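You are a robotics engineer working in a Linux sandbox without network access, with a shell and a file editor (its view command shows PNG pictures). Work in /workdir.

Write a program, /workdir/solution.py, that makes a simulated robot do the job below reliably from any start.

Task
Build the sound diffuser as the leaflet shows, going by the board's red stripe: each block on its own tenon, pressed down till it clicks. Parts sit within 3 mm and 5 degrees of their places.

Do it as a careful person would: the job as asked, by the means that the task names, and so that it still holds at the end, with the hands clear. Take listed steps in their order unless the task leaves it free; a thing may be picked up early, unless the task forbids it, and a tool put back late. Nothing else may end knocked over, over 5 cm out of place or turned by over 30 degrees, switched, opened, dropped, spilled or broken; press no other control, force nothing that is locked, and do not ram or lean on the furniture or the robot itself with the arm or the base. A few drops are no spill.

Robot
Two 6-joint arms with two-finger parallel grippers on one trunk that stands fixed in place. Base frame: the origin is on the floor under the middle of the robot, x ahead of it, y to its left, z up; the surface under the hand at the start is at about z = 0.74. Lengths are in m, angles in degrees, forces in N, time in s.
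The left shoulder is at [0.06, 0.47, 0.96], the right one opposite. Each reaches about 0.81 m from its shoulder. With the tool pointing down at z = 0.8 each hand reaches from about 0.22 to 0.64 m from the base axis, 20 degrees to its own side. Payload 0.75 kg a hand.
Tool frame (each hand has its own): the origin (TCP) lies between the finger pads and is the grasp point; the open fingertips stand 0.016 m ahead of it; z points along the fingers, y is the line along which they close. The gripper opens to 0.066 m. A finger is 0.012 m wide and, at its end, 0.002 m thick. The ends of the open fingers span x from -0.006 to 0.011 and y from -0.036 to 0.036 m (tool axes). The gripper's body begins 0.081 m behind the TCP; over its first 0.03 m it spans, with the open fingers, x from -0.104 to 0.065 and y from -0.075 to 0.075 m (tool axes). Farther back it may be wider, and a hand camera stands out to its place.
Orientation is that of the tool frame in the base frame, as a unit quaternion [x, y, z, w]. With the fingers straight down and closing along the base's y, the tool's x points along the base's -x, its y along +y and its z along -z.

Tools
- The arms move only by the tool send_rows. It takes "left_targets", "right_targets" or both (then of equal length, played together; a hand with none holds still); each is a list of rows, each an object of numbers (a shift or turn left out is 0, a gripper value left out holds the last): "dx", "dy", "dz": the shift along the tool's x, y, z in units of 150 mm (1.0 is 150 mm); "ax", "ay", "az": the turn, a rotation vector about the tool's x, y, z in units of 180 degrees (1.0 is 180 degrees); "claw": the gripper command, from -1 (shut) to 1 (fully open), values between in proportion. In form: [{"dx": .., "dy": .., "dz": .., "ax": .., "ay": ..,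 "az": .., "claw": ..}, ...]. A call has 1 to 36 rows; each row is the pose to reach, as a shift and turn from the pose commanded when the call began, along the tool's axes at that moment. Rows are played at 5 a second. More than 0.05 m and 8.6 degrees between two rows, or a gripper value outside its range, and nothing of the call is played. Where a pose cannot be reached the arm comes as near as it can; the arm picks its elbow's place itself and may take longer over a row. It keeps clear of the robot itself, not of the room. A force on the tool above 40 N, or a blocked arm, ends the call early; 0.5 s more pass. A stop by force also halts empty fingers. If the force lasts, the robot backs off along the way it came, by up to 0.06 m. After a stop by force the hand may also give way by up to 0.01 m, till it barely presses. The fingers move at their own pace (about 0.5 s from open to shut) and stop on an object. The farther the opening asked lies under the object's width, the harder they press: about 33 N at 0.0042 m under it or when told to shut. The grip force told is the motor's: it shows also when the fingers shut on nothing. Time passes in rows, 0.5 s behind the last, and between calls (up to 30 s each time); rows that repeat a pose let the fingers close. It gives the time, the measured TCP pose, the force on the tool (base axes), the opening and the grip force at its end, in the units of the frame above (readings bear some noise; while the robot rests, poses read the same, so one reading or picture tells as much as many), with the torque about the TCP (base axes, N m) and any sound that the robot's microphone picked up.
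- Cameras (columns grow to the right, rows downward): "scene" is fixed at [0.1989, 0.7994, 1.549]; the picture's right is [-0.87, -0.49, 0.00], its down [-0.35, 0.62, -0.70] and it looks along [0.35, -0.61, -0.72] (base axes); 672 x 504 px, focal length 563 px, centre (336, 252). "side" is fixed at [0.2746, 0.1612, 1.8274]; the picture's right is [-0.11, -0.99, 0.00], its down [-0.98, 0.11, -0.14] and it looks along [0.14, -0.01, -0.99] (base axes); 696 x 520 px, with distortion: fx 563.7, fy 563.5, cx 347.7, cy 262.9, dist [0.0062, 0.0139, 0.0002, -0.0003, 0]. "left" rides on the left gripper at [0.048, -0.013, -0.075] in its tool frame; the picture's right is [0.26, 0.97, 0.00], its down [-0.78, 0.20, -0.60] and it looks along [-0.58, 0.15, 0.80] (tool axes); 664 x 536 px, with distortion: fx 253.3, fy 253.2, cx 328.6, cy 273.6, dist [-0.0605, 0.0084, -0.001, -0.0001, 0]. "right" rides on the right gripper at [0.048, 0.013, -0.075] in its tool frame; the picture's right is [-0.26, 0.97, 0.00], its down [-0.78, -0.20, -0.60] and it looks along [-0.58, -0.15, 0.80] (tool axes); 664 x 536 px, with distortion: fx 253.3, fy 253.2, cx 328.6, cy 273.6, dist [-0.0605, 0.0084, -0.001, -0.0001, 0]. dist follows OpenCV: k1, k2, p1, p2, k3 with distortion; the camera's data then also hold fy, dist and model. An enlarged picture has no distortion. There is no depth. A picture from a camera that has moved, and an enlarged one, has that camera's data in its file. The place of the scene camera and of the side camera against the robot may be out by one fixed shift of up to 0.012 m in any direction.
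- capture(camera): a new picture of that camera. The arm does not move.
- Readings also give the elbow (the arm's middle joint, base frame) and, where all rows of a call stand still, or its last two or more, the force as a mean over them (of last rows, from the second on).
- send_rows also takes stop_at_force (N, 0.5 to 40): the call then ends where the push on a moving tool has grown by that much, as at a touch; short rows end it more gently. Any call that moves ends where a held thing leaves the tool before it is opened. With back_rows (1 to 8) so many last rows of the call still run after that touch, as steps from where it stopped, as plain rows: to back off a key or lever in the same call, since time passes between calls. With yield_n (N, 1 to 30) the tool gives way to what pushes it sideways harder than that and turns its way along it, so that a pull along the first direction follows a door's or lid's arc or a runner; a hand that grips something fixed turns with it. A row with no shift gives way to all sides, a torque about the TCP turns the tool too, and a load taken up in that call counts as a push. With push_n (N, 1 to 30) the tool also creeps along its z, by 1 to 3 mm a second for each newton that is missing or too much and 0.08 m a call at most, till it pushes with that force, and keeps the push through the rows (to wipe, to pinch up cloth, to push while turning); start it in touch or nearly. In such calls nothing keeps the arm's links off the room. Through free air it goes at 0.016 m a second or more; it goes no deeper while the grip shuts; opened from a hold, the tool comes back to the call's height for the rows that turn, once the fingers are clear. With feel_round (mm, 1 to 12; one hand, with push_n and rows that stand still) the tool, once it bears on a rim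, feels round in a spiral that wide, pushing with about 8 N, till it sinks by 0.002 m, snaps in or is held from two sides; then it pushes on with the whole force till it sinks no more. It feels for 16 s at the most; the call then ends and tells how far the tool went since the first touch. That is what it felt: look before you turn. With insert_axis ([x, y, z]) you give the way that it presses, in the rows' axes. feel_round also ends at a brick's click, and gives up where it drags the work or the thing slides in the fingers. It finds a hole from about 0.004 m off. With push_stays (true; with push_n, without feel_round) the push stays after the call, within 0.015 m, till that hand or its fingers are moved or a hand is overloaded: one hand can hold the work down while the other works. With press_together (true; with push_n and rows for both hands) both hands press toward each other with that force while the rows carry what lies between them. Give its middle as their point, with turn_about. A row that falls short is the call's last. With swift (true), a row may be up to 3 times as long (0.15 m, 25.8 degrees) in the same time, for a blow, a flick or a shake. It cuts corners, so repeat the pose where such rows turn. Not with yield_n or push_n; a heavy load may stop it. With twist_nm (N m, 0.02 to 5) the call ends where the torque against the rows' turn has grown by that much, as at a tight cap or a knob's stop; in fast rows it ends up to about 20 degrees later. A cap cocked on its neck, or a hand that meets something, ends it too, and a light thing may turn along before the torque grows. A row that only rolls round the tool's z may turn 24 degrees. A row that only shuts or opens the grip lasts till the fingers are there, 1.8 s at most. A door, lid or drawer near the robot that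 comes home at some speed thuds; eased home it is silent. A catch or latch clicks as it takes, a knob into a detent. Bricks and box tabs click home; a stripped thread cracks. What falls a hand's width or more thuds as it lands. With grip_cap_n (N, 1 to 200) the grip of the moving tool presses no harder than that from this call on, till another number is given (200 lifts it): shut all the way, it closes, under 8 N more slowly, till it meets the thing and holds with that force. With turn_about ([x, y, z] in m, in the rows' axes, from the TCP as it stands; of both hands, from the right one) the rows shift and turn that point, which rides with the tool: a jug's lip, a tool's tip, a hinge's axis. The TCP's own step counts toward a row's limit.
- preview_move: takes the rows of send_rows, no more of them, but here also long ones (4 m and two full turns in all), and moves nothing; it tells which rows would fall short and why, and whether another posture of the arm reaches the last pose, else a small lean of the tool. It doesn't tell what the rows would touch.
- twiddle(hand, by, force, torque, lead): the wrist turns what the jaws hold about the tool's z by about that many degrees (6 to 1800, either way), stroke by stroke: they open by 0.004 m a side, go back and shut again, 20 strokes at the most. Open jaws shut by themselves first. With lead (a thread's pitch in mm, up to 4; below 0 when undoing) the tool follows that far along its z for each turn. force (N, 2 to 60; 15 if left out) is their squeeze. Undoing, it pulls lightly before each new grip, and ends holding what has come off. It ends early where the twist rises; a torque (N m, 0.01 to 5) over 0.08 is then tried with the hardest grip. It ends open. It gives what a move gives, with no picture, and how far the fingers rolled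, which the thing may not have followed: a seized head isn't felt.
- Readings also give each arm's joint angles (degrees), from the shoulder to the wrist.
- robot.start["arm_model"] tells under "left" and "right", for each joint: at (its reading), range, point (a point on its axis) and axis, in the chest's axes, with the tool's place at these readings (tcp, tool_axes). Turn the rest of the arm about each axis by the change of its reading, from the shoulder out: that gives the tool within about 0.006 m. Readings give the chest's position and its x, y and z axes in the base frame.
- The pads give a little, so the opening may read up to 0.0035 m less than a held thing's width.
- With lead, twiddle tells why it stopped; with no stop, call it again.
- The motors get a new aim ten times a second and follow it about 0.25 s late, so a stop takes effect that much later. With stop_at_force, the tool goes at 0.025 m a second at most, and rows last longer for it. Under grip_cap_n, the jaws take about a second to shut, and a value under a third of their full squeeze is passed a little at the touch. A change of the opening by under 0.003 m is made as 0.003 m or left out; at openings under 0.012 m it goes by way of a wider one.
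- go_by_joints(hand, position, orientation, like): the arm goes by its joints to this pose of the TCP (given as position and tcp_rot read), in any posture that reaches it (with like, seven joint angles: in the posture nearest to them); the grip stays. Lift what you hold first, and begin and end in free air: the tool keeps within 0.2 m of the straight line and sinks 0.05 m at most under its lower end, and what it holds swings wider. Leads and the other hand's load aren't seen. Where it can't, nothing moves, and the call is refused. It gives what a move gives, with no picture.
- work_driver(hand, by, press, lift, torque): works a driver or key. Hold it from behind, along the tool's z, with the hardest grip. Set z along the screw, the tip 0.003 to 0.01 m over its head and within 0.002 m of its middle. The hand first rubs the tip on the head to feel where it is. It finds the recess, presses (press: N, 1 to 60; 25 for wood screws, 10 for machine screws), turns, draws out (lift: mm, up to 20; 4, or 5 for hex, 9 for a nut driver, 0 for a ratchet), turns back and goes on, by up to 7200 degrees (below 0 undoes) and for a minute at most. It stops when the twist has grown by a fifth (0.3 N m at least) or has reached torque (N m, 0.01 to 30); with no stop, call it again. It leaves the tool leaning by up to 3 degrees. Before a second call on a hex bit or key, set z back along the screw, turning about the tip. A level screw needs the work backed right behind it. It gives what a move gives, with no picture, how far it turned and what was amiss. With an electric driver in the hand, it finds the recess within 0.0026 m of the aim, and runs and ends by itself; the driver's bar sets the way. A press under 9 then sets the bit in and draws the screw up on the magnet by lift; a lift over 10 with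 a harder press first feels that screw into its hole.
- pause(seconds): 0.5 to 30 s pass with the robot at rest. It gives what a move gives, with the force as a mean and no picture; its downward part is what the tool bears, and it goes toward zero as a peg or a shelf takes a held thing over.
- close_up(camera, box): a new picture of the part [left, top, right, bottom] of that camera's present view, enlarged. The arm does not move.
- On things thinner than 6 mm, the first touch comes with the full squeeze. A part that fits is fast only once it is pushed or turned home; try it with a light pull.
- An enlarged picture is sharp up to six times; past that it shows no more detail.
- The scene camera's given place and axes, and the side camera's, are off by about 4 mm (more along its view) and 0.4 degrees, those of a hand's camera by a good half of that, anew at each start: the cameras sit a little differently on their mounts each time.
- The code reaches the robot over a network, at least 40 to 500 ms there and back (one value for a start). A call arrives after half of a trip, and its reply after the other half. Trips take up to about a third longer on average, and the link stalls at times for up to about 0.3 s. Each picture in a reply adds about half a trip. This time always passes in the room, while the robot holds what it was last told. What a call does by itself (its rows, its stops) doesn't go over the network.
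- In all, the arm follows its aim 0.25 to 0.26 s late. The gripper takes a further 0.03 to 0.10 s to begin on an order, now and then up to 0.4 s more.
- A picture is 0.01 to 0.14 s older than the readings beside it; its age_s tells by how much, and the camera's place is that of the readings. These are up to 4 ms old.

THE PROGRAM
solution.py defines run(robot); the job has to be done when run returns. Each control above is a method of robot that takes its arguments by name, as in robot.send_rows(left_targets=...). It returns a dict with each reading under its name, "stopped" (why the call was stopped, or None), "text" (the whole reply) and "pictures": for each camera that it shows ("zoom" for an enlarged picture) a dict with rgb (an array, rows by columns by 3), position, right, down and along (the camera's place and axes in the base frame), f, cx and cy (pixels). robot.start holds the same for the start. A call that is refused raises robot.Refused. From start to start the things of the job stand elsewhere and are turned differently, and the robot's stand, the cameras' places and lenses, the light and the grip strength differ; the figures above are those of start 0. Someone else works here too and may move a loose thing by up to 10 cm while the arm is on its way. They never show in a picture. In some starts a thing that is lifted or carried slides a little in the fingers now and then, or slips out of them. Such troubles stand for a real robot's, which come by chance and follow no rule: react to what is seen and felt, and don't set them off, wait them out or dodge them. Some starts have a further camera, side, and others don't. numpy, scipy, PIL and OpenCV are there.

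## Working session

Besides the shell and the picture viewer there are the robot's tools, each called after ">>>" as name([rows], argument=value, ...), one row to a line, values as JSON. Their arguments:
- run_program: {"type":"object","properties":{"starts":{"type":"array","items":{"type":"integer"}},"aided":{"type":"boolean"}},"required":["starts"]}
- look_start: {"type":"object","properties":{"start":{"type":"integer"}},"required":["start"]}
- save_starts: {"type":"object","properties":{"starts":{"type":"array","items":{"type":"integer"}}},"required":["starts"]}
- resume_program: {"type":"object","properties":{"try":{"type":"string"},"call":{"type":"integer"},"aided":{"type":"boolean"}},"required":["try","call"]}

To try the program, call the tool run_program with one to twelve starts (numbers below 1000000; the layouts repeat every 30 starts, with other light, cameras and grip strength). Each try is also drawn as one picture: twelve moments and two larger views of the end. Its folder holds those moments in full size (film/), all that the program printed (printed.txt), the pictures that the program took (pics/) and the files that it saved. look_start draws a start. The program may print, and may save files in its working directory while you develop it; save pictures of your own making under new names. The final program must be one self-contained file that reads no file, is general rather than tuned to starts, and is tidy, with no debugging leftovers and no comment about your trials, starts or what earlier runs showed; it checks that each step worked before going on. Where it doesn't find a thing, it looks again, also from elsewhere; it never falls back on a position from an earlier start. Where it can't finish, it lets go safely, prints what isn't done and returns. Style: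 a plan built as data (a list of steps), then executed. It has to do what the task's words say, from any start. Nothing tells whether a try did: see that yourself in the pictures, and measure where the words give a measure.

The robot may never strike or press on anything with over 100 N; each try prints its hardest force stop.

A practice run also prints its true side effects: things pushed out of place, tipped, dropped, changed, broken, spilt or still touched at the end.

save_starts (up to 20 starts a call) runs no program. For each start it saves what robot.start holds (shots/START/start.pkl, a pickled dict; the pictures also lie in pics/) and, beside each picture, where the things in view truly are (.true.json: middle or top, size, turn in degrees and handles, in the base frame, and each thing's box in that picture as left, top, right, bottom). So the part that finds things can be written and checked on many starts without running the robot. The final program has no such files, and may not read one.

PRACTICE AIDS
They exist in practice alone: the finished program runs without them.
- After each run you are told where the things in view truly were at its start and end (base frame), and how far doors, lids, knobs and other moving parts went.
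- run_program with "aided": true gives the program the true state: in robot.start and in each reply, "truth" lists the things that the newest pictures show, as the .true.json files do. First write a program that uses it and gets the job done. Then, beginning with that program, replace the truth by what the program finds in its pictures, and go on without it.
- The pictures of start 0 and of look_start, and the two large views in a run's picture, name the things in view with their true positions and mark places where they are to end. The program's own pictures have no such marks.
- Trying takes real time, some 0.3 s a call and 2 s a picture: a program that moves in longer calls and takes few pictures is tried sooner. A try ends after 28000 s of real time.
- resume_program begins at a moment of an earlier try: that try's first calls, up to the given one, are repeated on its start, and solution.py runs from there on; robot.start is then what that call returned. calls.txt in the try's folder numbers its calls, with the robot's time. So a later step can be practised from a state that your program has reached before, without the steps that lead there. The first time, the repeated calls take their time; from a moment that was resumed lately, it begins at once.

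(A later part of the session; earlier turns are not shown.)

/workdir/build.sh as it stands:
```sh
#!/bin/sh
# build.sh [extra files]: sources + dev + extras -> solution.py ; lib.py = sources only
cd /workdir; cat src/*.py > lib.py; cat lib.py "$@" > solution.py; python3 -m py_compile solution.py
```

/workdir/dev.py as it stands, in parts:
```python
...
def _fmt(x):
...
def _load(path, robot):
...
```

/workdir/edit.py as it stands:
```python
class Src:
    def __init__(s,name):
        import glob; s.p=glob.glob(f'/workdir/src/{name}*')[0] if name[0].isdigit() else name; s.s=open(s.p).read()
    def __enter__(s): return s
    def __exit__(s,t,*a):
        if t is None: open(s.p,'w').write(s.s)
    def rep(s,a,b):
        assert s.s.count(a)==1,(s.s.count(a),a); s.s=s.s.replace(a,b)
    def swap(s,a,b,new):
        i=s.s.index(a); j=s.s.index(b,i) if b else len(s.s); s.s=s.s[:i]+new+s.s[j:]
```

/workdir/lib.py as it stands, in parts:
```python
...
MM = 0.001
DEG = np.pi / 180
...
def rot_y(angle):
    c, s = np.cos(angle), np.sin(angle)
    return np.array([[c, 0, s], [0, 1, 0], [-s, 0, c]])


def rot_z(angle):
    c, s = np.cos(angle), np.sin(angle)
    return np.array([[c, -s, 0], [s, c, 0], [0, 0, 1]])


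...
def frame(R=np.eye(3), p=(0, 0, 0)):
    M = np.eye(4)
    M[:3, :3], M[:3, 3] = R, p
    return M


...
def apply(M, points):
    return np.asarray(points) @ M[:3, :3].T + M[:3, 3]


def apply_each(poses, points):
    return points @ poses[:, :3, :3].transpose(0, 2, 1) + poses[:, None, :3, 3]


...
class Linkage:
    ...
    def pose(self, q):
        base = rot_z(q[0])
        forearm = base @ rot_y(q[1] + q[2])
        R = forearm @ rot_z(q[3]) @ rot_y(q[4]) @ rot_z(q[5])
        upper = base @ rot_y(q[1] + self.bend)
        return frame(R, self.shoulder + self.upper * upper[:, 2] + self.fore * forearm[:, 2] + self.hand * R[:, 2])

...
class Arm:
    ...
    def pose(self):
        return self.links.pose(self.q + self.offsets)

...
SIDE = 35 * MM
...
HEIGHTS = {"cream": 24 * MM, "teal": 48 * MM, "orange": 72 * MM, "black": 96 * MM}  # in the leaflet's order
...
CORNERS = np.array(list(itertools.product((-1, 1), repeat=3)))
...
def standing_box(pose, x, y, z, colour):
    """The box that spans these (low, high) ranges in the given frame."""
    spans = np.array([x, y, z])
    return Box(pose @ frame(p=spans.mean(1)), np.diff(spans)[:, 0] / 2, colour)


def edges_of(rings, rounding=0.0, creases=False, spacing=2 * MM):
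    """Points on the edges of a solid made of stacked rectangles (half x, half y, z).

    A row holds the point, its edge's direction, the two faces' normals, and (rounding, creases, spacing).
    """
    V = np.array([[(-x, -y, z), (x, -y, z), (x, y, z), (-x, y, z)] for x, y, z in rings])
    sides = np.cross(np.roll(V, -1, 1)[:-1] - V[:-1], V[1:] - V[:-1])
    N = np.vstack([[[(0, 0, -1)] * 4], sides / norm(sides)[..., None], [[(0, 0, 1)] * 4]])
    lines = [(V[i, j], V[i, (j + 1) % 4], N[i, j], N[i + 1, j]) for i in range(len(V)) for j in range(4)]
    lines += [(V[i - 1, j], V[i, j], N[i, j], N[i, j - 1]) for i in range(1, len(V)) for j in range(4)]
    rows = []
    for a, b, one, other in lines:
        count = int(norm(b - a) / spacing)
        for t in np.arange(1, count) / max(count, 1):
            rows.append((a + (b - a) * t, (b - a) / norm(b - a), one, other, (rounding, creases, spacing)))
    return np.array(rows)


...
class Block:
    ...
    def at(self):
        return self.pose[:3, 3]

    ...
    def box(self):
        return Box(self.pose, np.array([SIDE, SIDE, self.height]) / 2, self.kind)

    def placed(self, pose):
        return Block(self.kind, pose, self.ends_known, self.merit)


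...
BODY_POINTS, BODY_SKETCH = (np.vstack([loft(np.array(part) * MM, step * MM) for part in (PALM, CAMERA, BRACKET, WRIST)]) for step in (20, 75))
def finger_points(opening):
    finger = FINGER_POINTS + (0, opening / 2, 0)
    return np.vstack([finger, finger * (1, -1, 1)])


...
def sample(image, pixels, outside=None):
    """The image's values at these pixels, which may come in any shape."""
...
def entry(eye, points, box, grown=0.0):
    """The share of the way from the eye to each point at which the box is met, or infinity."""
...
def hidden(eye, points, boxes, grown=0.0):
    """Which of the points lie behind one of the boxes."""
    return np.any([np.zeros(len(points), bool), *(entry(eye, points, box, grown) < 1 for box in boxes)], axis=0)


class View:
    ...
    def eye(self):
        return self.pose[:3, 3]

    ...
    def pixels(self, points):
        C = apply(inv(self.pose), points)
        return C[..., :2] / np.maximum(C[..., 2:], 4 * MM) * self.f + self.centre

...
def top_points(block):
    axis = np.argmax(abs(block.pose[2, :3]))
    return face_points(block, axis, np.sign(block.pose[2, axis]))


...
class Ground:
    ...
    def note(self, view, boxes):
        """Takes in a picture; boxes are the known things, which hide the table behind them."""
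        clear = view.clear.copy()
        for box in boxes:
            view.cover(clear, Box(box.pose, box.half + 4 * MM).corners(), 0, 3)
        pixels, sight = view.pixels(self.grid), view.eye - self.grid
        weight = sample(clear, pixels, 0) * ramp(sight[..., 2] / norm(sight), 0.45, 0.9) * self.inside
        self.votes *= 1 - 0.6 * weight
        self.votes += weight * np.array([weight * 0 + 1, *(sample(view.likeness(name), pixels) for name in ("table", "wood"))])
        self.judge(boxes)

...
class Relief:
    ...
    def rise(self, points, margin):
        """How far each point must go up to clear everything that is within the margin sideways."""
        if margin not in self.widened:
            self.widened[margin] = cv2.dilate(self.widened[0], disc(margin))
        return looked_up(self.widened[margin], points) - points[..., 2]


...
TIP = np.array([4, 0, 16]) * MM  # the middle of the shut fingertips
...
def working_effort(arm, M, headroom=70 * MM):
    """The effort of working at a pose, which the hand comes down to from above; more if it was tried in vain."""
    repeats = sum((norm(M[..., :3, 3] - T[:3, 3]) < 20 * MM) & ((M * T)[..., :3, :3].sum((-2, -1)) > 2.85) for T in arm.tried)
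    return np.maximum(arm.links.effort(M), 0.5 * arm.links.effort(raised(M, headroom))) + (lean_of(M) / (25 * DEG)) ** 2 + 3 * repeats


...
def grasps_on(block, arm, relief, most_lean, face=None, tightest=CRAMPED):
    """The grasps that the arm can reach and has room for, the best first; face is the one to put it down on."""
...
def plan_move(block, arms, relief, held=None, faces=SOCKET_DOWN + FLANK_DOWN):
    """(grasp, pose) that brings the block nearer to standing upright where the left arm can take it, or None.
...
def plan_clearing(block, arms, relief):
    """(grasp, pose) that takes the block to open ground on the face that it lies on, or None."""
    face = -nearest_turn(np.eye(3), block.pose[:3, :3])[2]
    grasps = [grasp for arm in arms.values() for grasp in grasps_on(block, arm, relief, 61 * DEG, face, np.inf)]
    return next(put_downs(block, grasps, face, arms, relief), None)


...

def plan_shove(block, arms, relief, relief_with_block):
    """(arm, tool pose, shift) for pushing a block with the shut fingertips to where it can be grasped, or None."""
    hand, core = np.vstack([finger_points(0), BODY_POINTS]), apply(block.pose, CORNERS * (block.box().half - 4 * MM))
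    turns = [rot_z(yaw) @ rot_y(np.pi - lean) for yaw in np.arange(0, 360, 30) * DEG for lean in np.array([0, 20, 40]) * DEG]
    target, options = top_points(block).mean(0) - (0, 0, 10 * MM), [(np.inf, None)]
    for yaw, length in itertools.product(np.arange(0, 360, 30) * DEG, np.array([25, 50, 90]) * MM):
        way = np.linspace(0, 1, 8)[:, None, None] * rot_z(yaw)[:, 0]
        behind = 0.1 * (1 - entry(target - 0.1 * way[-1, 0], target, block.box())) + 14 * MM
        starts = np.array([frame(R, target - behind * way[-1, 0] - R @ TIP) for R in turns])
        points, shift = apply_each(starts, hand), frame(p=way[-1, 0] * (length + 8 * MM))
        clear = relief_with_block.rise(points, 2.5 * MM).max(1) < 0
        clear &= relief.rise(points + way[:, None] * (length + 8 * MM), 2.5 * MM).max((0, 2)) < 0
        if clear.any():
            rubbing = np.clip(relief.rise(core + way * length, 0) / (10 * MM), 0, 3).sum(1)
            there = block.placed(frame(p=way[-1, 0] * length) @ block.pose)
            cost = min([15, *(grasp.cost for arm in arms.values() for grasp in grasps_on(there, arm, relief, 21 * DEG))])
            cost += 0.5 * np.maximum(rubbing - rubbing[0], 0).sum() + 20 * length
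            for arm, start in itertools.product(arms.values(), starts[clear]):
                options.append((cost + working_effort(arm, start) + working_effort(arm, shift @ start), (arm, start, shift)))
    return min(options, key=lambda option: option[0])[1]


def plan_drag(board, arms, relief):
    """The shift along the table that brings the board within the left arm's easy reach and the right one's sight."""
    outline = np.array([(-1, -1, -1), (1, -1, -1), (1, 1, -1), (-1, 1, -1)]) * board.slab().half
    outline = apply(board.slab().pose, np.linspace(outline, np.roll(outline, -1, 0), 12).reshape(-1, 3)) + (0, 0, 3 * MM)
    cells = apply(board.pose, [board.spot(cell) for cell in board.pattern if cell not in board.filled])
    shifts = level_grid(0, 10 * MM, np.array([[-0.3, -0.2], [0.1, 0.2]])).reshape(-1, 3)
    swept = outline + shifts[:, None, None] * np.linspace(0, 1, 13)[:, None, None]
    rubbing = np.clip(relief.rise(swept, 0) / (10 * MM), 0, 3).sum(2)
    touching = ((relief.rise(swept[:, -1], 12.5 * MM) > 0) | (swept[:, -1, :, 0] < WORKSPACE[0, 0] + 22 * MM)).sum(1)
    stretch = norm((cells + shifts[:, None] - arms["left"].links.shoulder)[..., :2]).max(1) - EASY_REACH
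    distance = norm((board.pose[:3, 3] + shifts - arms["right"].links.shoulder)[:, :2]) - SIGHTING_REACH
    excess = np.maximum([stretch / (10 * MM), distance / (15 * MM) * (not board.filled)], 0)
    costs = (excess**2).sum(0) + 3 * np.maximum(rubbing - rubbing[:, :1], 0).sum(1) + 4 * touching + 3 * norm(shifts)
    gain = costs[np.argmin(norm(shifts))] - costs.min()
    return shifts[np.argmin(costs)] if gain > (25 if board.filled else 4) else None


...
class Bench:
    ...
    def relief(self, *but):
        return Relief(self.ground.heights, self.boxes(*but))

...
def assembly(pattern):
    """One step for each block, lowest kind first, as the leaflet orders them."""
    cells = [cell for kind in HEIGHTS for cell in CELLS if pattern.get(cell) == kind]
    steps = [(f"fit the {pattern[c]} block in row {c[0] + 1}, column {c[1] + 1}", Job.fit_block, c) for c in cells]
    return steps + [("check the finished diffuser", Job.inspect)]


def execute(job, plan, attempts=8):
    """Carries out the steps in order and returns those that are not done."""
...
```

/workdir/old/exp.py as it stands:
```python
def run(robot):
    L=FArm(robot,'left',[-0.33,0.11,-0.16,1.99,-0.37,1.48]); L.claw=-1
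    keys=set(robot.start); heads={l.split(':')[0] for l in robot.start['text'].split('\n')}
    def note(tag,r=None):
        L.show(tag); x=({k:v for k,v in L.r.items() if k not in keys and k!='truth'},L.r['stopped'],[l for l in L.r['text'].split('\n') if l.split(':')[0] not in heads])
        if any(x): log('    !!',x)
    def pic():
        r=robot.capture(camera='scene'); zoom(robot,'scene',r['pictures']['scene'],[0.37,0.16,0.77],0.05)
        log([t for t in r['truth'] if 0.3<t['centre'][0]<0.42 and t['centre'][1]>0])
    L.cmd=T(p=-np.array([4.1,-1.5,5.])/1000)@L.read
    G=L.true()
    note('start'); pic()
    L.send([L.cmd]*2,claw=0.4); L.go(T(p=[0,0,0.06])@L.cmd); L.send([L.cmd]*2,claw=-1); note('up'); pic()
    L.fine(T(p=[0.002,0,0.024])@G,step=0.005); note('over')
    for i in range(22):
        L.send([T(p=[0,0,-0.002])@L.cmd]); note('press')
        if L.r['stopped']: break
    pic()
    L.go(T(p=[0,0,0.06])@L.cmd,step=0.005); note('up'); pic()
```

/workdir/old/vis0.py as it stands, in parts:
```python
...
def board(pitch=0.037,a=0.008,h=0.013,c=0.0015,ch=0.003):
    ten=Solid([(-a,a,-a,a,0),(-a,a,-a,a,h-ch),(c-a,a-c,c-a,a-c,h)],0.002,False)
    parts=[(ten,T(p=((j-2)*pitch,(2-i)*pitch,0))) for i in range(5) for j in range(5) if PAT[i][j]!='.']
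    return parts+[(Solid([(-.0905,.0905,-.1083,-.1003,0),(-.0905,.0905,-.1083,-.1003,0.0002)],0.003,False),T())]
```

View /workdir/view/m.png

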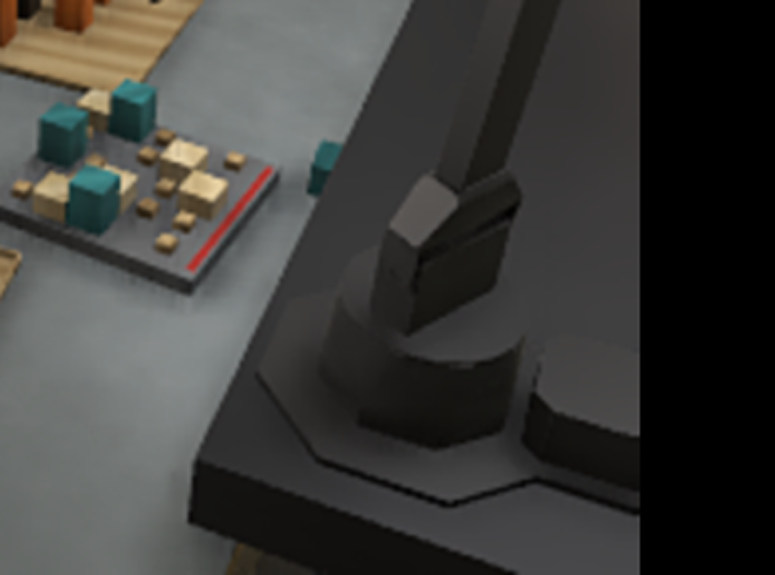

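```bash
cd /workdir && sed -n 1,199p src/40_view.py; cat offline.py; ls old | tr '\n' ' '; cat exp.py | head -30
```

```text
# ---------------------------------------------------------------- pictures


def ramp(x, zero, one):
    return np.clip((x - zero) / (one - zero), 0, 1)


def tones(rgb):
    """Log brightness, warmth (red against blue) and greenness of each pixel."""
    mix = np.array([[1 / 3, 1 / 3, 1 / 3], [1, 0, -1], [-0.5, 1, -0.5]])
    return cv2.transform(cv2.log(cv2.GaussianBlur(rgb.astype(np.float32), (0, 0), 0.7) + 12), mix)


COLOURS = {
    "table": lambda light, warm, green: ramp(abs(warm + 0.1 * np.minimum(light, 0)), 0.13, 0.06) * ramp(light, -0.9, -0.7) * ramp(light, 0.4, 0.25),
    "grey": lambda light, warm, green: ramp(abs(warm), 0.24, 0.16) * ramp(abs(green), 0.1, 0.05) * ramp(light, -0.95, -0.6),
    "shade": lambda light, warm, green: ramp(light, -0.85, -1.1),
    "red": lambda light, warm, green: ramp(warm, 0.45, 0.7) * ramp(green, -0.15, -0.3),
    "wood": lambda light, warm, green: ramp(warm, 0.22, 0.38) * ramp(green, -0.06, 0.0),
    "cream": lambda light, warm, green: ramp(warm, 0.16, 0.24) * ramp(warm + 0.1 * light, 0.56, 0.47) * ramp(light, -0.7, -0.4),
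    "teal": lambda light, warm, green: ramp(green - 0.2 * warm, 0.04, 0.12),
    "orange": lambda light, warm, green: ramp(warm - 2 * green, 0.5, 0.7) * ramp(green, -0.3, -0.2),
    "black": lambda light, warm, green: ramp(light + 1.5 * np.maximum(warm - 0.14, 0), -0.05, -0.3) * ramp(green - 0.2 * warm, 0.1, 0.04),
}


def sample(image, pixels, outside=None):
    """The image's values at these pixels, which may come in any shape."""
    flat = pixels.reshape(-1, 2).astype(np.float32)
    rows = np.vstack([flat, np.zeros((-len(flat) % 256 or 256, 2), np.float32)]).reshape(-1, 256, 2)
    border = cv2.BORDER_REPLICATE if outside is None else cv2.BORDER_CONSTANT
    values = cv2.remap(image, rows, None, cv2.INTER_LINEAR, borderMode=border, borderValue=outside or 0)
    return values.reshape(-1, *image.shape[2:])[: len(flat)].reshape(*pixels.shape[:-1], *image.shape[2:])


def entry(eye, points, box, grown=0.0):
    """The share of the way from the eye to each point at which the box is met, or infinity."""
    R, half = box.pose[:3, :3], box.half + grown
    start, rays = (eye - box.pose[:3, 3]) @ R, (points - eye) @ R + 1e-12
    a, b = (-half - start) / rays, (half - start) / rays
    near, far = np.moveaxis(np.minimum(a, b), -1, 0), np.moveaxis(np.maximum(a, b), -1, 0)
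    enter = np.maximum(np.maximum(near[0], near[1]), np.maximum(near[2], 0))
    return np.where(enter < np.minimum(np.minimum(far[0], far[1]), far[2]), enter, np.inf)


def hidden(eye, points, boxes, grown=0.0):
    """Which of the points lie behind one of the boxes."""
    return np.any([np.zeros(len(points), bool), *(entry(eye, points, box, grown) < 1 for box in boxes)], axis=0)


class View:
    """An undistorted picture with its camera's pose, its colours taken relative to the table's."""

    def __init__(self, picture, pose=None, covers=(), earlier=()):
        rgb, self.f = picture["rgb"], picture["f"]
        self.centre = np.array([picture["cx"], picture["cy"]]) - 0.5
        if "dist" in picture:
            K = np.array([[self.f, 0, self.centre[0]], [0, self.f, self.centre[1]], [0, 0, 1]])
            lens = K.copy()
            lens[1, 1] = picture["fy"]
            rgb = cv2.undistort(rgb, lens, np.array(picture["dist"]), None, K)
        self.rgb = rgb
        self.pose = camera_pose(picture) if pose is None else pose
        self.whole = np.pad(np.ones(np.subtract(rgb.shape[:2], 6), np.float32), 3)
        self.clear = self.whole.copy()
        for points in covers:
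            self.cover(self.clear, points, 0, 7)
        self.tone = tones(rgb)
        self.table = self.table_tone(earlier)
        self.tone -= self.table
        self.likenesses = {}

    @property
    def eye(self):
        return self.pose[:3, 3]

    def between_fingers(self, mount):
        """The same picture in tool axes, for what the fingers hold and so do not hide."""
        view = copy.copy(self)
        view.pose, view.clear = mount, self.whole
        return view

    def pixels(self, points):
        C = apply(inv(self.pose), points)
        return C[..., :2] / np.maximum(C[..., 2:], 4 * MM) * self.f + self.centre

    def on_level(self, pixels, z):
        rays = np.concatenate([(pixels - self.centre) / self.f, np.ones_like(pixels[..., :1])], -1) @ self.pose[:3, :3].T
        return self.eye + rays * (z - self.eye[2]) / np.minimum(rays[..., 2:], -1e-3)

    def cover(self, image, points, value, rim=0):
        hull = cv2.convexHull(np.round(self.pixels(points) * 4).astype(np.int32))
        cv2.fillConvexPoly(image, hull, value, shift=2)
        if rim:
            cv2.polylines(image, [hull], True, value, rim, shift=2)

    def sees(self, points):
        return sample(self.clear, self.pixels(points), 0) > 0.99

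    def table_tone(self, earlier):
        """The commonest bright, nearly grey tone where the table should be; earlier are this camera's past ones."""
        pixels = np.argwhere(self.clear[::6, ::6])[:, ::-1] * 6.0
        ground = self.on_level(pixels, TABLE)[:, :2]
        inside = np.all((ground > WORKSPACE[0]) & (ground < WORKSPACE[1]), axis=1)
        tone = sample(self.tone, pixels[inside] if inside.sum() > 200 else pixels)
        usual, leeway = (np.median(earlier, axis=0), (0.6, 0.08, 0.04)) if len(earlier) > 3 else ((4.9, -0.1, 0), (1, 0.35, 0.12))
        grey = tone[np.all(abs(tone - usual) < leeway, axis=1)]
        if len(grey) < 100:
            return np.float32(usual)
        return np.float32([np.percentile(grey[:, 0], 65), np.percentile(grey[:, 1], 40), np.median(grey[:, 2])])

    def likeness(self, name):
        """From 0 to 1 for each pixel: how well it suits the named colour."""
        if name not in self.likenesses:
            self.likenesses[name] = COLOURS[name](*cv2.split(self.tone)) * self.clear
        return self.likenesses[name]

    def rectified(self, image, plane, step, size):
        """The image as laid on the plane's x and y, size pixels square round its origin."""
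        C = (inv(self.pose) @ plane)[:3]
        K = np.array([[self.f, 0, self.centre[0]], [0, self.f, self.centre[1]], [0, 0, 1]])
        H = K @ np.c_[C[:, 0] * step, C[:, 1] * step, C[:, 3] - (C[:, 0] + C[:, 1]) * step * (size // 2)]
        return cv2.warpPerspective(image, H, (size, size), flags=cv2.INTER_LINEAR | cv2.WARP_INVERSE_MAP)


# ---------------------------------------------------------------- fitting models to edges

EDGE_WEIGHTS = np.array([1.0, 2.0, 2.5], np.float32)


@dataclass
class Fit:
    pose: np.ndarray
    information: np.ndarray  # about a nudge of the pose
    support: float  # the share of the edges in view that were found
    seen: float  # their length in pixels


def edges_in_view(view, edges, pose, own, others):
    """The edge rows that the camera should see, and their points in the model's frame."""
    point, along, one, other, extra = edges.transpose(1, 0, 2)
    sight = apply(inv(pose), view.eye) - point
    sight /= norm(sight)[:, None]
    a, b = (sight * one).sum(1), (sight * other).sum(1)
    outline = a * b < 0
    out = np.where(outline[:, None], np.cross(along, sight), one + other)
    out *= (np.sign((out * (one + other)).sum(1)) / (norm(out) + 1e-9))[:, None]
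    point = point + out * extra[:, :1]
    keep = np.flatnonzero(outline | ((np.minimum(a, b) > 0.12) & (extra[:, 1] > 0)))
    keep = keep[view.sees(apply(pose, point[keep]))]
    keep = keep[~hidden(view.eye, apply(pose, point[keep]), others, 1.5 * MM)]
    eye = apply(inv(pose), view.eye)
    lifted = point[keep] + sight[keep] * 4 * MM + out[keep] * 0.5 * MM
    keep = keep[~hidden(eye, lifted, own, -0.3 * MM)]
    return edges[keep], point[keep]


def fit(view, edges, guess, spread, others=(), own=(), reach=4.0, light=1.0, faint=0.15):
    """Draws a model onto the picture's edges, from the guess, which is off by about spread.

    others are boxes that may hide it, own its own boxes in its frame; reach is the search width in pixels.
    """
    pose, stiffness = guess, np.diag(np.array(spread, float) ** -2)
    widths = [*np.geomspace(reach, 0.8, int(3 + 2 * np.log2(reach))), 0.8]
    for turn, width in enumerate(widths):
        if turn % 3 == 0:
            rows, points = edges_in_view(view, edges, pose, own, others)
            if len(rows) < 8:
                return Fit(guess, np.zeros((6, 6)), 0.0, 0.0)
        P = apply(pose, points)
        pixels = view.pixels(P)
        step = view.pixels(P + rows[:, 1] @ pose[:3, :3].T * rows[:, 4, 2:]) - pixels
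        normal = step[:, ::-1] * (1, -1) / (norm(step)[:, None] + 1e-9)
        offsets = np.arange(-int(2.5 * width) - 4, int(2.5 * width) + 5)
        profile = sample(view.tone, pixels[:, None] + offsets[:, None] * normal[:, None])
        edge = norm((profile[:, 2:] - profile[:, :-2]) * EDGE_WEIGHTS * (light, 1, 1))
        before, middle, after = edge[:, :-2], edge[:, 1:-1], edge[:, 2:]
        peak = (middle >= after) & (middle > before)
        place = np.where(peak, offsets[2:-2] + 0.5 * (before - after) / np.minimum(before - 2 * middle + after, -1e-9), 0)
        vote = peak * middle**2 / (middle**2 + faint**2) * np.exp(-0.5 * (place / width) ** 2)
        total = vote.sum(1)
        miss, length = (vote * place).sum(1) / (total + 1e-9), np.minimum(norm(step), 4)
        weight = total / (total + 0.2) * length / 3 / max(1.0, width / 2) ** 2
        C = apply(inv(view.pose), P)
        slope = np.c_[normal, -(normal * C[:, :2]).sum(1) / C[:, 2]] * view.f / C[:, 2:] @ view.pose[:3, :3].T
        J = np.c_[slope, np.cross(P - pose[:3, 3], slope)]
        information = J.T @ (J * weight[:, None])
        pose = nudged(pose, np.linalg.solve(information + stiffness, J.T @ (weight * miss) + stiffness @ gap(guess, pose)))
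    return Fit(pose, information, float(np.minimum(total, 1) @ length / length.sum()), float(length.sum()))


def fit_to_all(views, edges, guess, doubt, others, reach):
    """The same for several pictures at once."""
    fits, stiffness = [fit(view, edges, guess, doubt, others, reach=reach, faint=0.1) for view in views], np.diag(doubt**-2)
    information, seen = sum(found.information for found in fits), sum(found.seen for found in fits)
    step = np.linalg.solve(information + stiffness, sum((found.information + stiffness) @ gap(found.pose, guess) for found in fits))
    return Fit(nudged(guess, step), information, sum(found.support * found.seen for found in fits) / (seen + 1e-9), seen)
import sys,pickle,glob,time; sys.path.insert(0,'/workdir')
from lib import *
from mont import mont
np.set_printoptions(precision=2, suppress=True, linewidth=200)
PAT={(i,j):dict(C='cream',T='teal',O='orange',K='black')[c] for i,r in enumerate(['O.TKC','CKO.T','TC.OK','.OKC.','KTC.O']) for j,c in enumerate(r) if c!='.'}
KIND=dict(low='cream',short='teal',medium='orange',tall='black')
class Fake:
    def __init__(s,start): s.start=start
def true_board(tr):
    t=[t for t in tr if 'board' in t['name']][0]; return frame(rot_z(t['yaw']*DEG),(*t['centre'][:2],BOARD_TOP))@frame(p=(0,.006,0))
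def true_blocks(tr):
    return [Block(KIND[t['name'].split()[0]],frame(rot_z(t['yaw']*DEG)@(rot_y(np.pi/2) if t['tilt']>45 else np.eye(3)),t['centre'])) for t in tr if 'block' in t['name']]
def mkview(a,r):
    M=a.links.pose(r['q']+a.offsets); return View(r['pic'],M@a.mount,[apply(M,finger_corners(r['w'],s)) for s in(-1,1)])
def canvas(v,k=2):
    im=cv2.resize(v.rgb[...,::-1],None,fx=k,fy=k,interpolation=cv2.INTER_CUBIC); c=cv2.resize(v.clear,None,fx=k,fy=k); im[c<.5]=im[c<.5]//2+np.uint8([60,0,60]); return im
def dots(im,v,edges,pose,own=(),others=(),col=(0,255,0),k=2):
    _,P=edges_in_view(v,edges,pose,own,others)
    for u in (v.pixels(apply(pose,P))+.5)*k-.5: cv2.circle(im,(int(u[0]*16),int(u[1]*16)),10,col,-1,cv2.LINE_AA,4)
    return im
def calibrated(f,show=None,verbose=False):
    d=pickle.load(open(f,'rb')); A={s:Arm(Fake(d['start']),s) for s in('left','right')}; TB=true_board(d['truth']); board=Board(None,PAT)
    for s,a in A.items():
        sights=[]
        for r in d['rec']:
            if r['side']!=s or r['tag']!='board': continue
            v=mkview(a,r); t=time.time(); g,sc=search_board(v,board); t1=time.time(); F=fit_board(v,board,g,spread(10,10,4,4),reach=5); t2=time.time()
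            if verbose: print(s,'search %.2f'%sc,gap(g,TB)/spread(1,1,1,1),'fit %.2f %d'%(F.support,F.seen),gap(F.pose,TB)/spread(1,1,1,1),'%.2f %.2f'%(t1-t,t2-t1))
            if show is not None: show.append(dots(canvas(v),v,board.edges(),F.pose,Board(np.eye(4),PAT).parts())[:700])
            if F.support<.4: continue
            sights.append((r['q'],v.pose,F))
            P,m=calibrate(a,sights,level(F.pose,BOARD_TOP) if s=='left' else board.pose,[.05,.05,.2] if s=='left' else [.002,.002,.3*DEG])
            if s=='left': board.pose=P
        if verbose: print('  cal',a.offsets/DEG,gap(a.mount,a.mount_as_told)/spread(1,1,1,1),'misfit %.2f'%m,(gap(P,TB)/spread(1,1,1,1))[[0,1,5]])
    return d,A,board
a1.py a2.py a3.py a4.py a5.py a6.py devlib.py exp.py exp_blind.py exp_drop.py exp_inject.py exp_resume.py hand5.pkl kin.py src_v034 src_v1 vis0.py vpart.py 
# ==== experiment: blocks are let go now and then while carried
def experiment(robot):
    seed = int(abs(robot.start['left_position'][0] * 1e4 + robot.start['left_position'][2] * 7e4 + robot.start['right_position'][1] * 3e4))
    rng = np.random.default_rng(seed); st = dict(carry=False, n=0)
    cross, play = Bench.cross, Arm.play
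    def _cross(self, arm, goal):
        st['carry'] = bool(arm.held) and rng.random() < 0.2 and st['n'] < 5
        try: cross(self, arm, goal)
        finally: st['carry'] = False
    def _play(self, poses):
        if not (st['carry'] and len(poses) >= 5 and norm(gap(poses[0], poses[-1])[:2]) > 0.05): return play(self, poses)
        st['carry'] = False; st['n'] += 1
        k = int(rng.integers(max(3, len(poses) // 3), len(poses) + 1)); real = self.robot
        class Spy:
            def send_rows(s, **kw):
                for r in list(kw.values())[0][-3:]: r['claw'] = 0.4
                return real.send_rows(**kw)
        self.robot = Spy()
        try: play(self, poses[:k])
        finally: self.robot = real
        play(self, [self.slack.commanded])
        log('DROPPED', self.held.kind, _fmt(self.pose)); raise Trouble('INJECTED drop')
    Bench.cross, Arm.play = _cross, _play
    _run(robot)
```

```bash
cd /workdir && cat old/exp_resume.py; cat old/exp_drop.py | head -40; cat > ck.py <<'EOF'
import os, sys; os.chdir('/tmp'); sys.path.insert(0,'/workdir')
exec(open('/workdir/lib.py').read()); exec(open('/workdir/dev.py').read())
def load(run, n):
    import glob
    return _load(glob.glob(f'/workdir/runs/{run}*')[0] + f'/ck_{n}.z', None)
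EOF
cat > t27.py <<'EOF'
exec(open('/workdir/ck.py').read())
j=load('036_start170',467)
b=[b for b in j.blocks if b.kind=='teal'][0]; print(_fmt(b), b.pose.round(3))
for kind in HEIGHTS:
  for x in (0.185,0.198,0.205,0.215):
    b.kind=kind; b.pose[0,3]=x; t=time.time()
    r=j.relief(b)
    print(kind,x,'move',_fmt(plan_move(b,j.arms,r)),'clear',_fmt(plan_clearing(b,j.arms,r)),'shove',_fmt(plan_shove(b,j.arms,r,j.relief())),round(time.time()-t))
EOF
python3 t27.py
```

```text
# ==== experiment: go on from a checkpoint
CASES = {'17': ('024_start17/ck_479.z', 479), '20': ('024_start20/ck_456.z', 485), '22': ('024_start22/ck_1014.z', 1014), '28': ('024_start28/ck_318.z', 318)}
def _clock(run, n):
    import re
    for l in open(f'/workdir/runs/{run}/calls.txt'):
        if re.match(rf'\s*{n}\b', l): return float(re.findall(r'[\d.]+', l)[1])
def experiment(robot):
    ck, n = min(CASES.values(), key=lambda c: abs(_clock(c[0].split('/')[0], c[1]) - robot.start['clock']))
    job = _load('/workdir/runs/' + ck, robot); _S['n'] = n; log(ck)
    job.ground.judge(job.boxes())
    for a in job.arms.values():
        a.tried = []
        if not ck.endswith(f'_{n}.z') and a.side == 'left': a.take(robot.start); a.slack.restart(a.slack.aim(a.q, 0)); a.opening = FULL_OPENING
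    plan = [s for s in assembly(job.pattern) if len(s) > 2 and s[2] not in job.board.filled][:1]
    try: job.recover()
    except Trouble as t: print(t)
    print(execute(job, plan, 4))

# ==== experiment: let blocks fall over the board and record views
def _drop_over_board(job, cell, rng, extra):
    arm = job.arms['left']
    job.fetch(cell)
    _, quarter, _ = plan_fitting(arm, arm.held.pose, job.board, cell, job.relief(cell))
    M = job.board.seat(cell).pose @ quarter @ inv(arm.held.pose)
    for _ in range(50):
        xy = apply(job.board.pose, np.r_[rng.uniform(-.075, .075, 2), 0])[:2]
        G = M.copy(); G[:2, 3] = xy
        G = raised(job.above(arm, G, 0, 17.5 * MM), 10 * MM + extra)
        way = rot_z(rng.uniform(0, 6.3))[:, 0]
        A, B = (job.above(arm, frame(p=way * s) @ G, 0, 17.5 * MM) for s in (-.07, .02))
        z = max(A[2, 3], B[2, 3], G[2, 3]); A[2, 3] = B[2, 3] = z
        if max(arm.links.effort(X) for X in (A, B)) < 4: break
    job.travel(arm, A)
    real = arm.robot
    class Spy:
        def send_rows(s, left_targets):
            for r in left_targets[-3:]: r['claw'] = 0.4
            return real.send_rows(left_targets=left_targets)
    arm.robot = Spy(); arm.move(B, stride=24 * MM, free=False); arm.robot = real
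    log('DROPPED', arm.held.kind, _fmt(arm.pose)); arm.held = None
    arm.move(raised(arm.pose, 50 * MM)); arm.grip(FULL_OPENING)
    job.check_board()
    ns = []
    for d, turn, lean in ((.26, 0, 0), (.26, 80, 0), (.26, -80, 0), (.26, 140, 0), (.26, -140, 0), (.26, 0, 20)):
        v = job.look_at(arm, apply(job.board.pose, (0, 0, .04)), d, turn * DEG, lean * DEG)
        if v: ns.append(v.n)
    log('DROPVIEWS', ns); _save(job)
def experiment(robot):
    job = Job(robot)
    seed = int(abs(robot.start['left_position'][0] * 1e4 + robot.start['left_position'][2] * 7e4 + robot.start['right_position'][1] * 3e4))
    rng = np.random.default_rng(seed); k = rng.choice([2, 4, 6, 7, 10, 11, 12, 14, 14, 15, 15, 16])
    if execute(job, PREPARATION): return
    plan = assembly(job.pattern)
    if execute(job, plan[:k]): return
    for i, step in enumerate(plan[k:k + 3]):
        try: _drop_over_board(job, step[2], rng, 0.025 * bool(i))
        except Trouble as t: print(t); job.free_hands()
<teal [0.198, 0.126, 0.758] tilt90 m0.63 e0.0> [[-0.   -1.   -0.02  0.2 ]
 [-0.   -0.02  1.    0.13]
 [-1.   -0.   -0.    0.76]
 [ 0.    0.    0.    1.  ]]
cream 0.185 move None clear None shove None 1
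cream 0.198 move None clear None shove (left, [[199.7, 100.1, 781.4] y-0.0 t160.0], [[0.0, 33.0, 0.0] y0.0 t0.0]) 1
cream 0.205 move None clear None shove (left, [[192.9, 150.1, 781.4] y-0.0 t160.0], [[49.0, -84.9, 0.0] y0.0 t0.0]) 2
cream 0.215 move None clear None shove (left, [[202.9, 150.1, 781.4] y-0.0 t160.0], [[49.0, -84.9, 0.0] y0.0 t0.0]) 2
teal 0.185 move None clear None shove (left, [[212.9, 90.3, 779.8] y-0.0 t140.0], [[-16.5, 28.6, 0.0] y0.0 t0.0]) 1
teal 0.198 move None clear None shove (left, [[199.7, 88.1, 781.4] y-0.0 t160.0], [[0.0, 33.0, 0.0] y0.0 t0.0]) 1
teal 0.205 move None clear None shove (left, [[206.5, 89.0, 781.4] y30.0 t160.0], [[0.0, 33.0, 0.0] y0.0 t0.0]) 1
teal 0.215 move None clear None shove (left, [[196.0, 161.9, 781.4] y-0.0 t160.0], [[49.0, -84.9, 0.0] y0.0 t0.0]) 2
orange 0.185 move None clear None shove (left, [[211.9, 82.4, 781.4] y-0.0 t160.0], [[-16.5, 28.6, 0.0] y0.0 t0.0]) 1
orange 0.198 move None clear None shove (left, [[199.7, 76.1, 781.4] y-0.0 t160.0], [[0.0, 33.0, 0.0] y0.0 t0.0]) 1
orange 0.205 move None clear None shove (left, [[206.5, 77.0, 781.4] y30.0 t160.0], [[0.0, 33.0, 0.0] y0.0 t0.0]) 1
orange 0.215 move None clear None shove (left, [[196.0, 173.4, 779.8] y30.0 t140.0], [[49.0, -84.9, 0.0] y0.0 t0.0]) 2
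black 0.185 move None clear None shove None 1
black 0.198 move None clear None shove (left, [[199.7, 64.1, 781.4] y-0.0 t160.0], [[0.0, 33.0, 0.0] y0.0 t0.0]) 1
black 0.205 move None clear None shove (left, [[206.5, 65.0, 781.4] y30.0 t160.0], [[0.0, 33.0, 0.0] y0.0 t0.0]) 1
black 0.215 move None clear None shove (left, [[215.0, 60.1, 781.0] y90.0 t180.0], [[0.0, 33.0, 0.0] y0.0 t0.0]) 1
```

```bash
cd /workdir && cat > /tmp/e.py <<'EOF'
import sys; sys.path.insert(0, '/workdir')
from edit import Src
with Src('30') as f:
    f.rep('''def edges_of(''', '''STAND = standing_box(np.eye(4), (-0.2, 0.183), (-0.6, 0.6), (0.785, 0.837), "black")  # the robot's, which overhangs the table


def edges_of(''')
with Src('40') as f:
    f.rep('''        self.clear = self.whole.copy()
        for points in covers:''', '''        self.clear, self.screens = self.whole.copy(), [STAND]
        for points in covers:''')
    f.rep('''view.pose, view.clear = mount, self.whole''', '''view.pose, view.clear, view.screens = mount, self.whole, []''')
    f.rep('''        return sample(self.clear, self.pixels(points), 0) > 0.99''', '''        return (sample(self.clear, self.pixels(points), 0) > 0.99) & ~hidden(self.eye, points, self.screens)''')
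    f.rep('''[np.zeros(len(points), bool), *(entry''', '''[np.zeros(points.shape[:-1], bool), *(entry''')
with Src('60') as f:
    f.rep('''0.45, 0.9) * self.inside
''', '''0.45, 0.9)
        weight *= self.inside & ~hidden(view.eye, self.grid, view.screens)
''')
with Src('62') as f:
    f.rep('''    for box in boxes:
        met = entry''', '''    for box in (*boxes, *view.screens):
        met = entry''')
with Src('65') as f:
    f.swap('def plan_shove(block', 'def plan_drag(', '''def plan_shove(block, arms, relief, relief_with_block):
    """(arm, tool pose, shift) for moving a block with the shut fingertips to where it can be grasped, or None.

    They push it from behind or, where there is no room for that, press on its top and draw it along.
    """
    hand, core = np.vstack([finger_points(0), BODY_POINTS]), apply(block.pose, CORNERS * (block.box().half - 4 * MM))
    turns = [rot_z(yaw) @ rot_y(np.pi - lean) for yaw in np.arange(0, 360, 30) * DEG for lean in np.array([0, 20, 30, 40]) * DEG]
    top, options = top_points(block).mean(0), [(np.inf, None)]
    lies_low = abs(block.pose[2, :3]).max() > 0.97 and top[2] - block.at[2] < 0.6 * SIDE
    for yaw, length in itertools.product(np.arange(0, 360, 30) * DEG, np.array([25, 50, 90]) * MM):
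        way, flank = rot_z(yaw)[:, 0], top - (0, 0, 10 * MM)
        behind = flank - way * (0.1 * (1 - entry(flank - 0.1 * way, flank, block.box())) + 14 * MM)
        path, shift = np.linspace(0, 1, 8)[:, None, None] * way, frame(p=way * (length + 8 * MM))
        manners = [(behind, relief_with_block, 0), *[(top - (0, 0, 3.5 * MM) + way * ahead, relief, 3) for ahead in (0, 8 * MM) if lies_low]]
        starts = []
        for tip, surroundings, cost in manners:
            poses = np.array([frame(R, tip - R @ TIP) for R in turns])
            poses = poses[surroundings.rise(apply_each(poses, hand), 2.5 * MM).max(1) < 0]
            clear = relief.rise(apply_each(poses, hand) + path[:, None] * (length + 8 * MM), 2.5 * MM).max((0, 2)) < 0
            starts += [(start, cost) for start in poses[clear]]
        if starts:
            rubbing = np.clip(relief.rise(core + path * length, 0) / (10 * MM), 0, 3).sum(1)
            there = block.placed(frame(p=way * length) @ block.pose)
            onward = min([15, *(grasp.cost for arm in arms.values() for grasp in grasps_on(there, arm, relief, 21 * DEG))])
            onward += 0.5 * np.maximum(rubbing - rubbing[0], 0).sum() + 20 * length
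            for arm, (start, cost) in itertools.product(arms.values(), starts):
                options.append((onward + cost + working_effort(arm, start) + working_effort(arm, shift @ start), (arm, start, shift)))
    return min(options, key=lambda option: option[0])[1]


''')
EOF
python3 /tmp/e.py && ./build.sh dev.py && python3 t27.py
```

```text
<teal [0.198, 0.126, 0.758] tilt90 m0.63 e0.0> [[-0.   -1.   -0.02  0.2 ]
 [-0.   -0.02  1.    0.13]
 [-1.   -0.   -0.    0.76]
 [ 0.    0.    0.    1.  ]]
cream 0.185 move None clear None shove (left, [[194.7, 126.1, 787.9] y-0.0 t160.0], [[98.0, 0.0, 0.0] y0.0 t0.0]) 1
cream 0.198 move None clear None shove (left, [[206.4, 123.0, 787.9] y30.0 t160.0], [[84.9, -49.0, 0.0] y0.0 t0.0]) 2
cream 0.205 move None clear None shove (left, [[215.9, 122.1, 787.5] y180.0 t180.0], [[84.9, -49.0, 0.0] y0.0 t0.0]) 2
cream 0.215 move None clear None shove (left, [[223.9, 118.6, 787.5] y120.0 t180.0], [[84.9, -49.0, 0.0] y0.0 t0.0]) 3
teal 0.185 move None clear None shove (left, [[194.7, 126.1, 787.9] y-0.0 t160.0], [[98.0, 0.0, 0.0] y0.0 t0.0]) 1
teal 0.198 move None clear None shove (left, [[206.4, 123.0, 787.9] y30.0 t160.0], [[84.9, -49.0, 0.0] y0.0 t0.0]) 2
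teal 0.205 move None clear None shove (left, [[215.9, 122.1, 787.5] y180.0 t180.0], [[84.9, -49.0, 0.0] y0.0 t0.0]) 2
teal 0.215 move None clear None shove (left, [[223.9, 118.6, 787.5] y120.0 t180.0], [[84.9, -49.0, 0.0] y0.0 t0.0]) 3
orange 0.185 move None clear None shove (left, [[194.7, 126.1, 787.9] y-0.0 t160.0], [[98.0, 0.0, 0.0] y0.0 t0.0]) 1
orange 0.198 move None clear None shove (left, [[206.4, 123.0, 787.9] y30.0 t160.0], [[84.9, -49.0, 0.0] y0.0 t0.0]) 2
orange 0.205 move None clear None shove (left, [[215.9, 122.1, 787.5] y180.0 t180.0], [[84.9, -49.0, 0.0] y0.0 t0.0]) 2
orange 0.215 move None clear None shove (left, [[223.9, 118.6, 787.5] y120.0 t180.0], [[84.9, -49.0, 0.0] y0.0 t0.0]) 3
black 0.185 move None clear None shove (left, [[194.7, 126.1, 787.9] y-0.0 t160.0], [[98.0, 0.0, 0.0] y0.0 t0.0]) 1
black 0.198 move None clear None shove (left, [[206.4, 123.0, 787.9] y30.0 t160.0], [[84.9, -49.0, 0.0] y0.0 t0.0]) 2
black 0.205 move None clear None shove (left, [[215.9, 122.1, 787.5] y180.0 t180.0], [[84.9, -49.0, 0.0] y0.0 t0.0]) 2
black 0.215 move None clear None shove (left, [[223.9, 118.6, 787.5] y120.0 t180.0], [[84.9, -49.0, 0.0] y0.0 t0.0]) 3
```

```bash
cd /workdir && cat > /tmp/e.py <<'EOF'
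import sys; sys.path.insert(0, '/workdir')
from edit import Src
with Src('65') as f:
    f.rep('''    lies_low = abs(block.pose[2, :3]).max() > 0.97 and top[2] - block.at[2] < 0.6 * SIDE
''', '''    squat = abs(block.pose[2, :3]).max() > 0.97 and top[2] - block.at[2] < 0.6 * SIDE
    on_top = [(top + (ahead, 0, -3.5 * MM), relief, 3) for ahead in (0, 9 * MM) if squat]
''')
    f.rep('''        manners = [(behind, relief_with_block, 0), *[(top - (0, 0, 3.5 * MM) + way * ahead, relief, 3) for ahead in (0, 8 * MM) if lies_low]]
        starts = []
        for tip, surroundings, cost in manners:
''', '''        starts = []
        for tip, surroundings, cost in [(behind, relief_with_block, 0), *on_top]:
''')
EOF
python3 /tmp/e.py && cat > old/exp_resume2.py <<'EOF'

# ==== experiment: go on from a checkpoint
def experiment(robot):
    job = _load('/workdir/runs/036_start170/ck_435.z', robot)
    plan = [s for s in assembly(job.pattern) if len(s) > 2 and s[2] not in job.board.filled][:1]
    print(execute(job, plan, 8))
EOF
./build.sh dev.py old/exp_resume2.py && python3 t27.py | head -9; sed -n 433,437p runs/036_start170/calls.txt | cut -c1-150
```

```text
<teal [0.198, 0.126, 0.758] tilt90 m0.63 e0.0> [[-0.   -1.   -0.02  0.2 ]
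 [-0.   -0.02  1.    0.13]
 [-1.   -0.   -0.    0.76]
 [ 0.    0.    0.    1.  ]]
cream 0.185 move None clear None shove (left, [[195.7, 126.1, 787.9] y-0.0 t160.0], [[98.0, 0.0, 0.0] y0.0 t0.0]) 1
cream 0.198 move None clear None shove (left, [[208.5, 127.0, 787.9] y30.0 t160.0], [[84.9, -49.0, 0.0] y0.0 t0.0]) 2
cream 0.205 move None clear None shove (left, [[214.0, 122.1, 787.5] y90.0 t180.0], [[84.9, -49.0, 0.0] y0.0 t0.0]) 2
cream 0.215 move None clear None shove (left, [[226.0, 122.6, 787.5] y120.0 t180.0], [[84.9, -49.0, 0.0] y0.0 t0.0]) 3
teal 0.185 move None clear None shove (left, [[195.7, 126.1, 787.9] y-0.0 t160.0], [[98.0, 0.0, 0.0] y0.0 t0.0]) 1
433 621.8 s send_rows
434 623.0 s send_rows
435 624.2 s send_rows
436 625.6 s send_rows
437 630.0 s send_rows
```

>>> resume_program(try="036_start170", call=435)

```text
start 170: the program ran to its end; ended at 923 s after 146 calls; force stops 0; side effects: none; picture: runs/037_start170/film.png
truly, at the start (base frame, m): diffuser board middle [0.569, 0.235, 0.756], turned -97.0 degrees; low block middle [0.442, 0.573, 0.756], turned -85.0 degrees; low block middle [0.47, 0.027, 0.756], turned -90.0 degrees; low block middle [0.449, 0.499, 0.756], turned -85.0 degrees; low block middle [0.37, -0.041, 0.752], turned -126.0 degrees; low block middle [0.455, 0.428, 0.756], turned -85.0 degrees; short block middle [0.334, -0.157, 0.757], turned -88.0 degrees; short block middle [0.509, 0.578, 0.768], turned -85.0 degrees; short block middle [0.537, 0.025, 0.768], turned -90.0 degrees; short block middle [0.515, 0.508, 0.768], turned -85.0 degrees; medium block middle [0.537, -0.044, 0.78], turned -90.0 degrees; medium block middle [0.522, 0.436, 0.78], turned -85.0 degrees; medium block middle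 [0.537, -0.117, 0.78], turned -90.0 degrees; medium block middle [0.575, 0.584, 0.78], turned -85.0 degrees; medium block middle [0.604, 0.025, 0.78], turned -90.0 degrees; tall block middle [0.582, 0.514, 0.792], turned -85.0 degrees
truly, at the end (base frame, m): diffuser board middle [0.354, 0.236, 0.756], turned -96.0 degrees; low block middle [0.426, 0.153, 0.774], turned -97.0 degrees; low block middle [0.287, 0.243, 0.774], turned -6.0 degrees; low block middle [0.405, 0.305, 0.774], turned -96.0 degrees; low block middle [0.319, 0.203, 0.774], turned 173.0 degrees; low block middle [0.364, 0.272, 0.774], turned -97.0 degrees; short block middle [0.291, 0.28, 0.786], turned -97.0 degrees; short block middle [0.434, 0.227, 0.786], turned -97.0 degrees; short block middle [0.369, 0.309, 0.786], turned -96.0 degrees; short block middle [0.389, 0.158, 0.786], turned -96.0 degrees; medium block middle [0.537, -0.044, 0.78], turned -90.0 degrees; medium block middle [0.522, 0.436, 0.78], turned -85.0 degrees; medium block middle [0.537, -0.117, 0.78], turned -90.0 degrees; medium block middle [0.575, 0.584, 0.78], turned -85.0 degrees; medium block middle [0.604, 0.025, 0.78], turned -90.0 degrees; tall block middle [0.582, 0.514, 0.792], turned -85.0 degrees
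fit the teal block in row 5, column 2: no teal block is in sight
fit the teal block in row 5, column 2: the teal block is not where it was
[]
```

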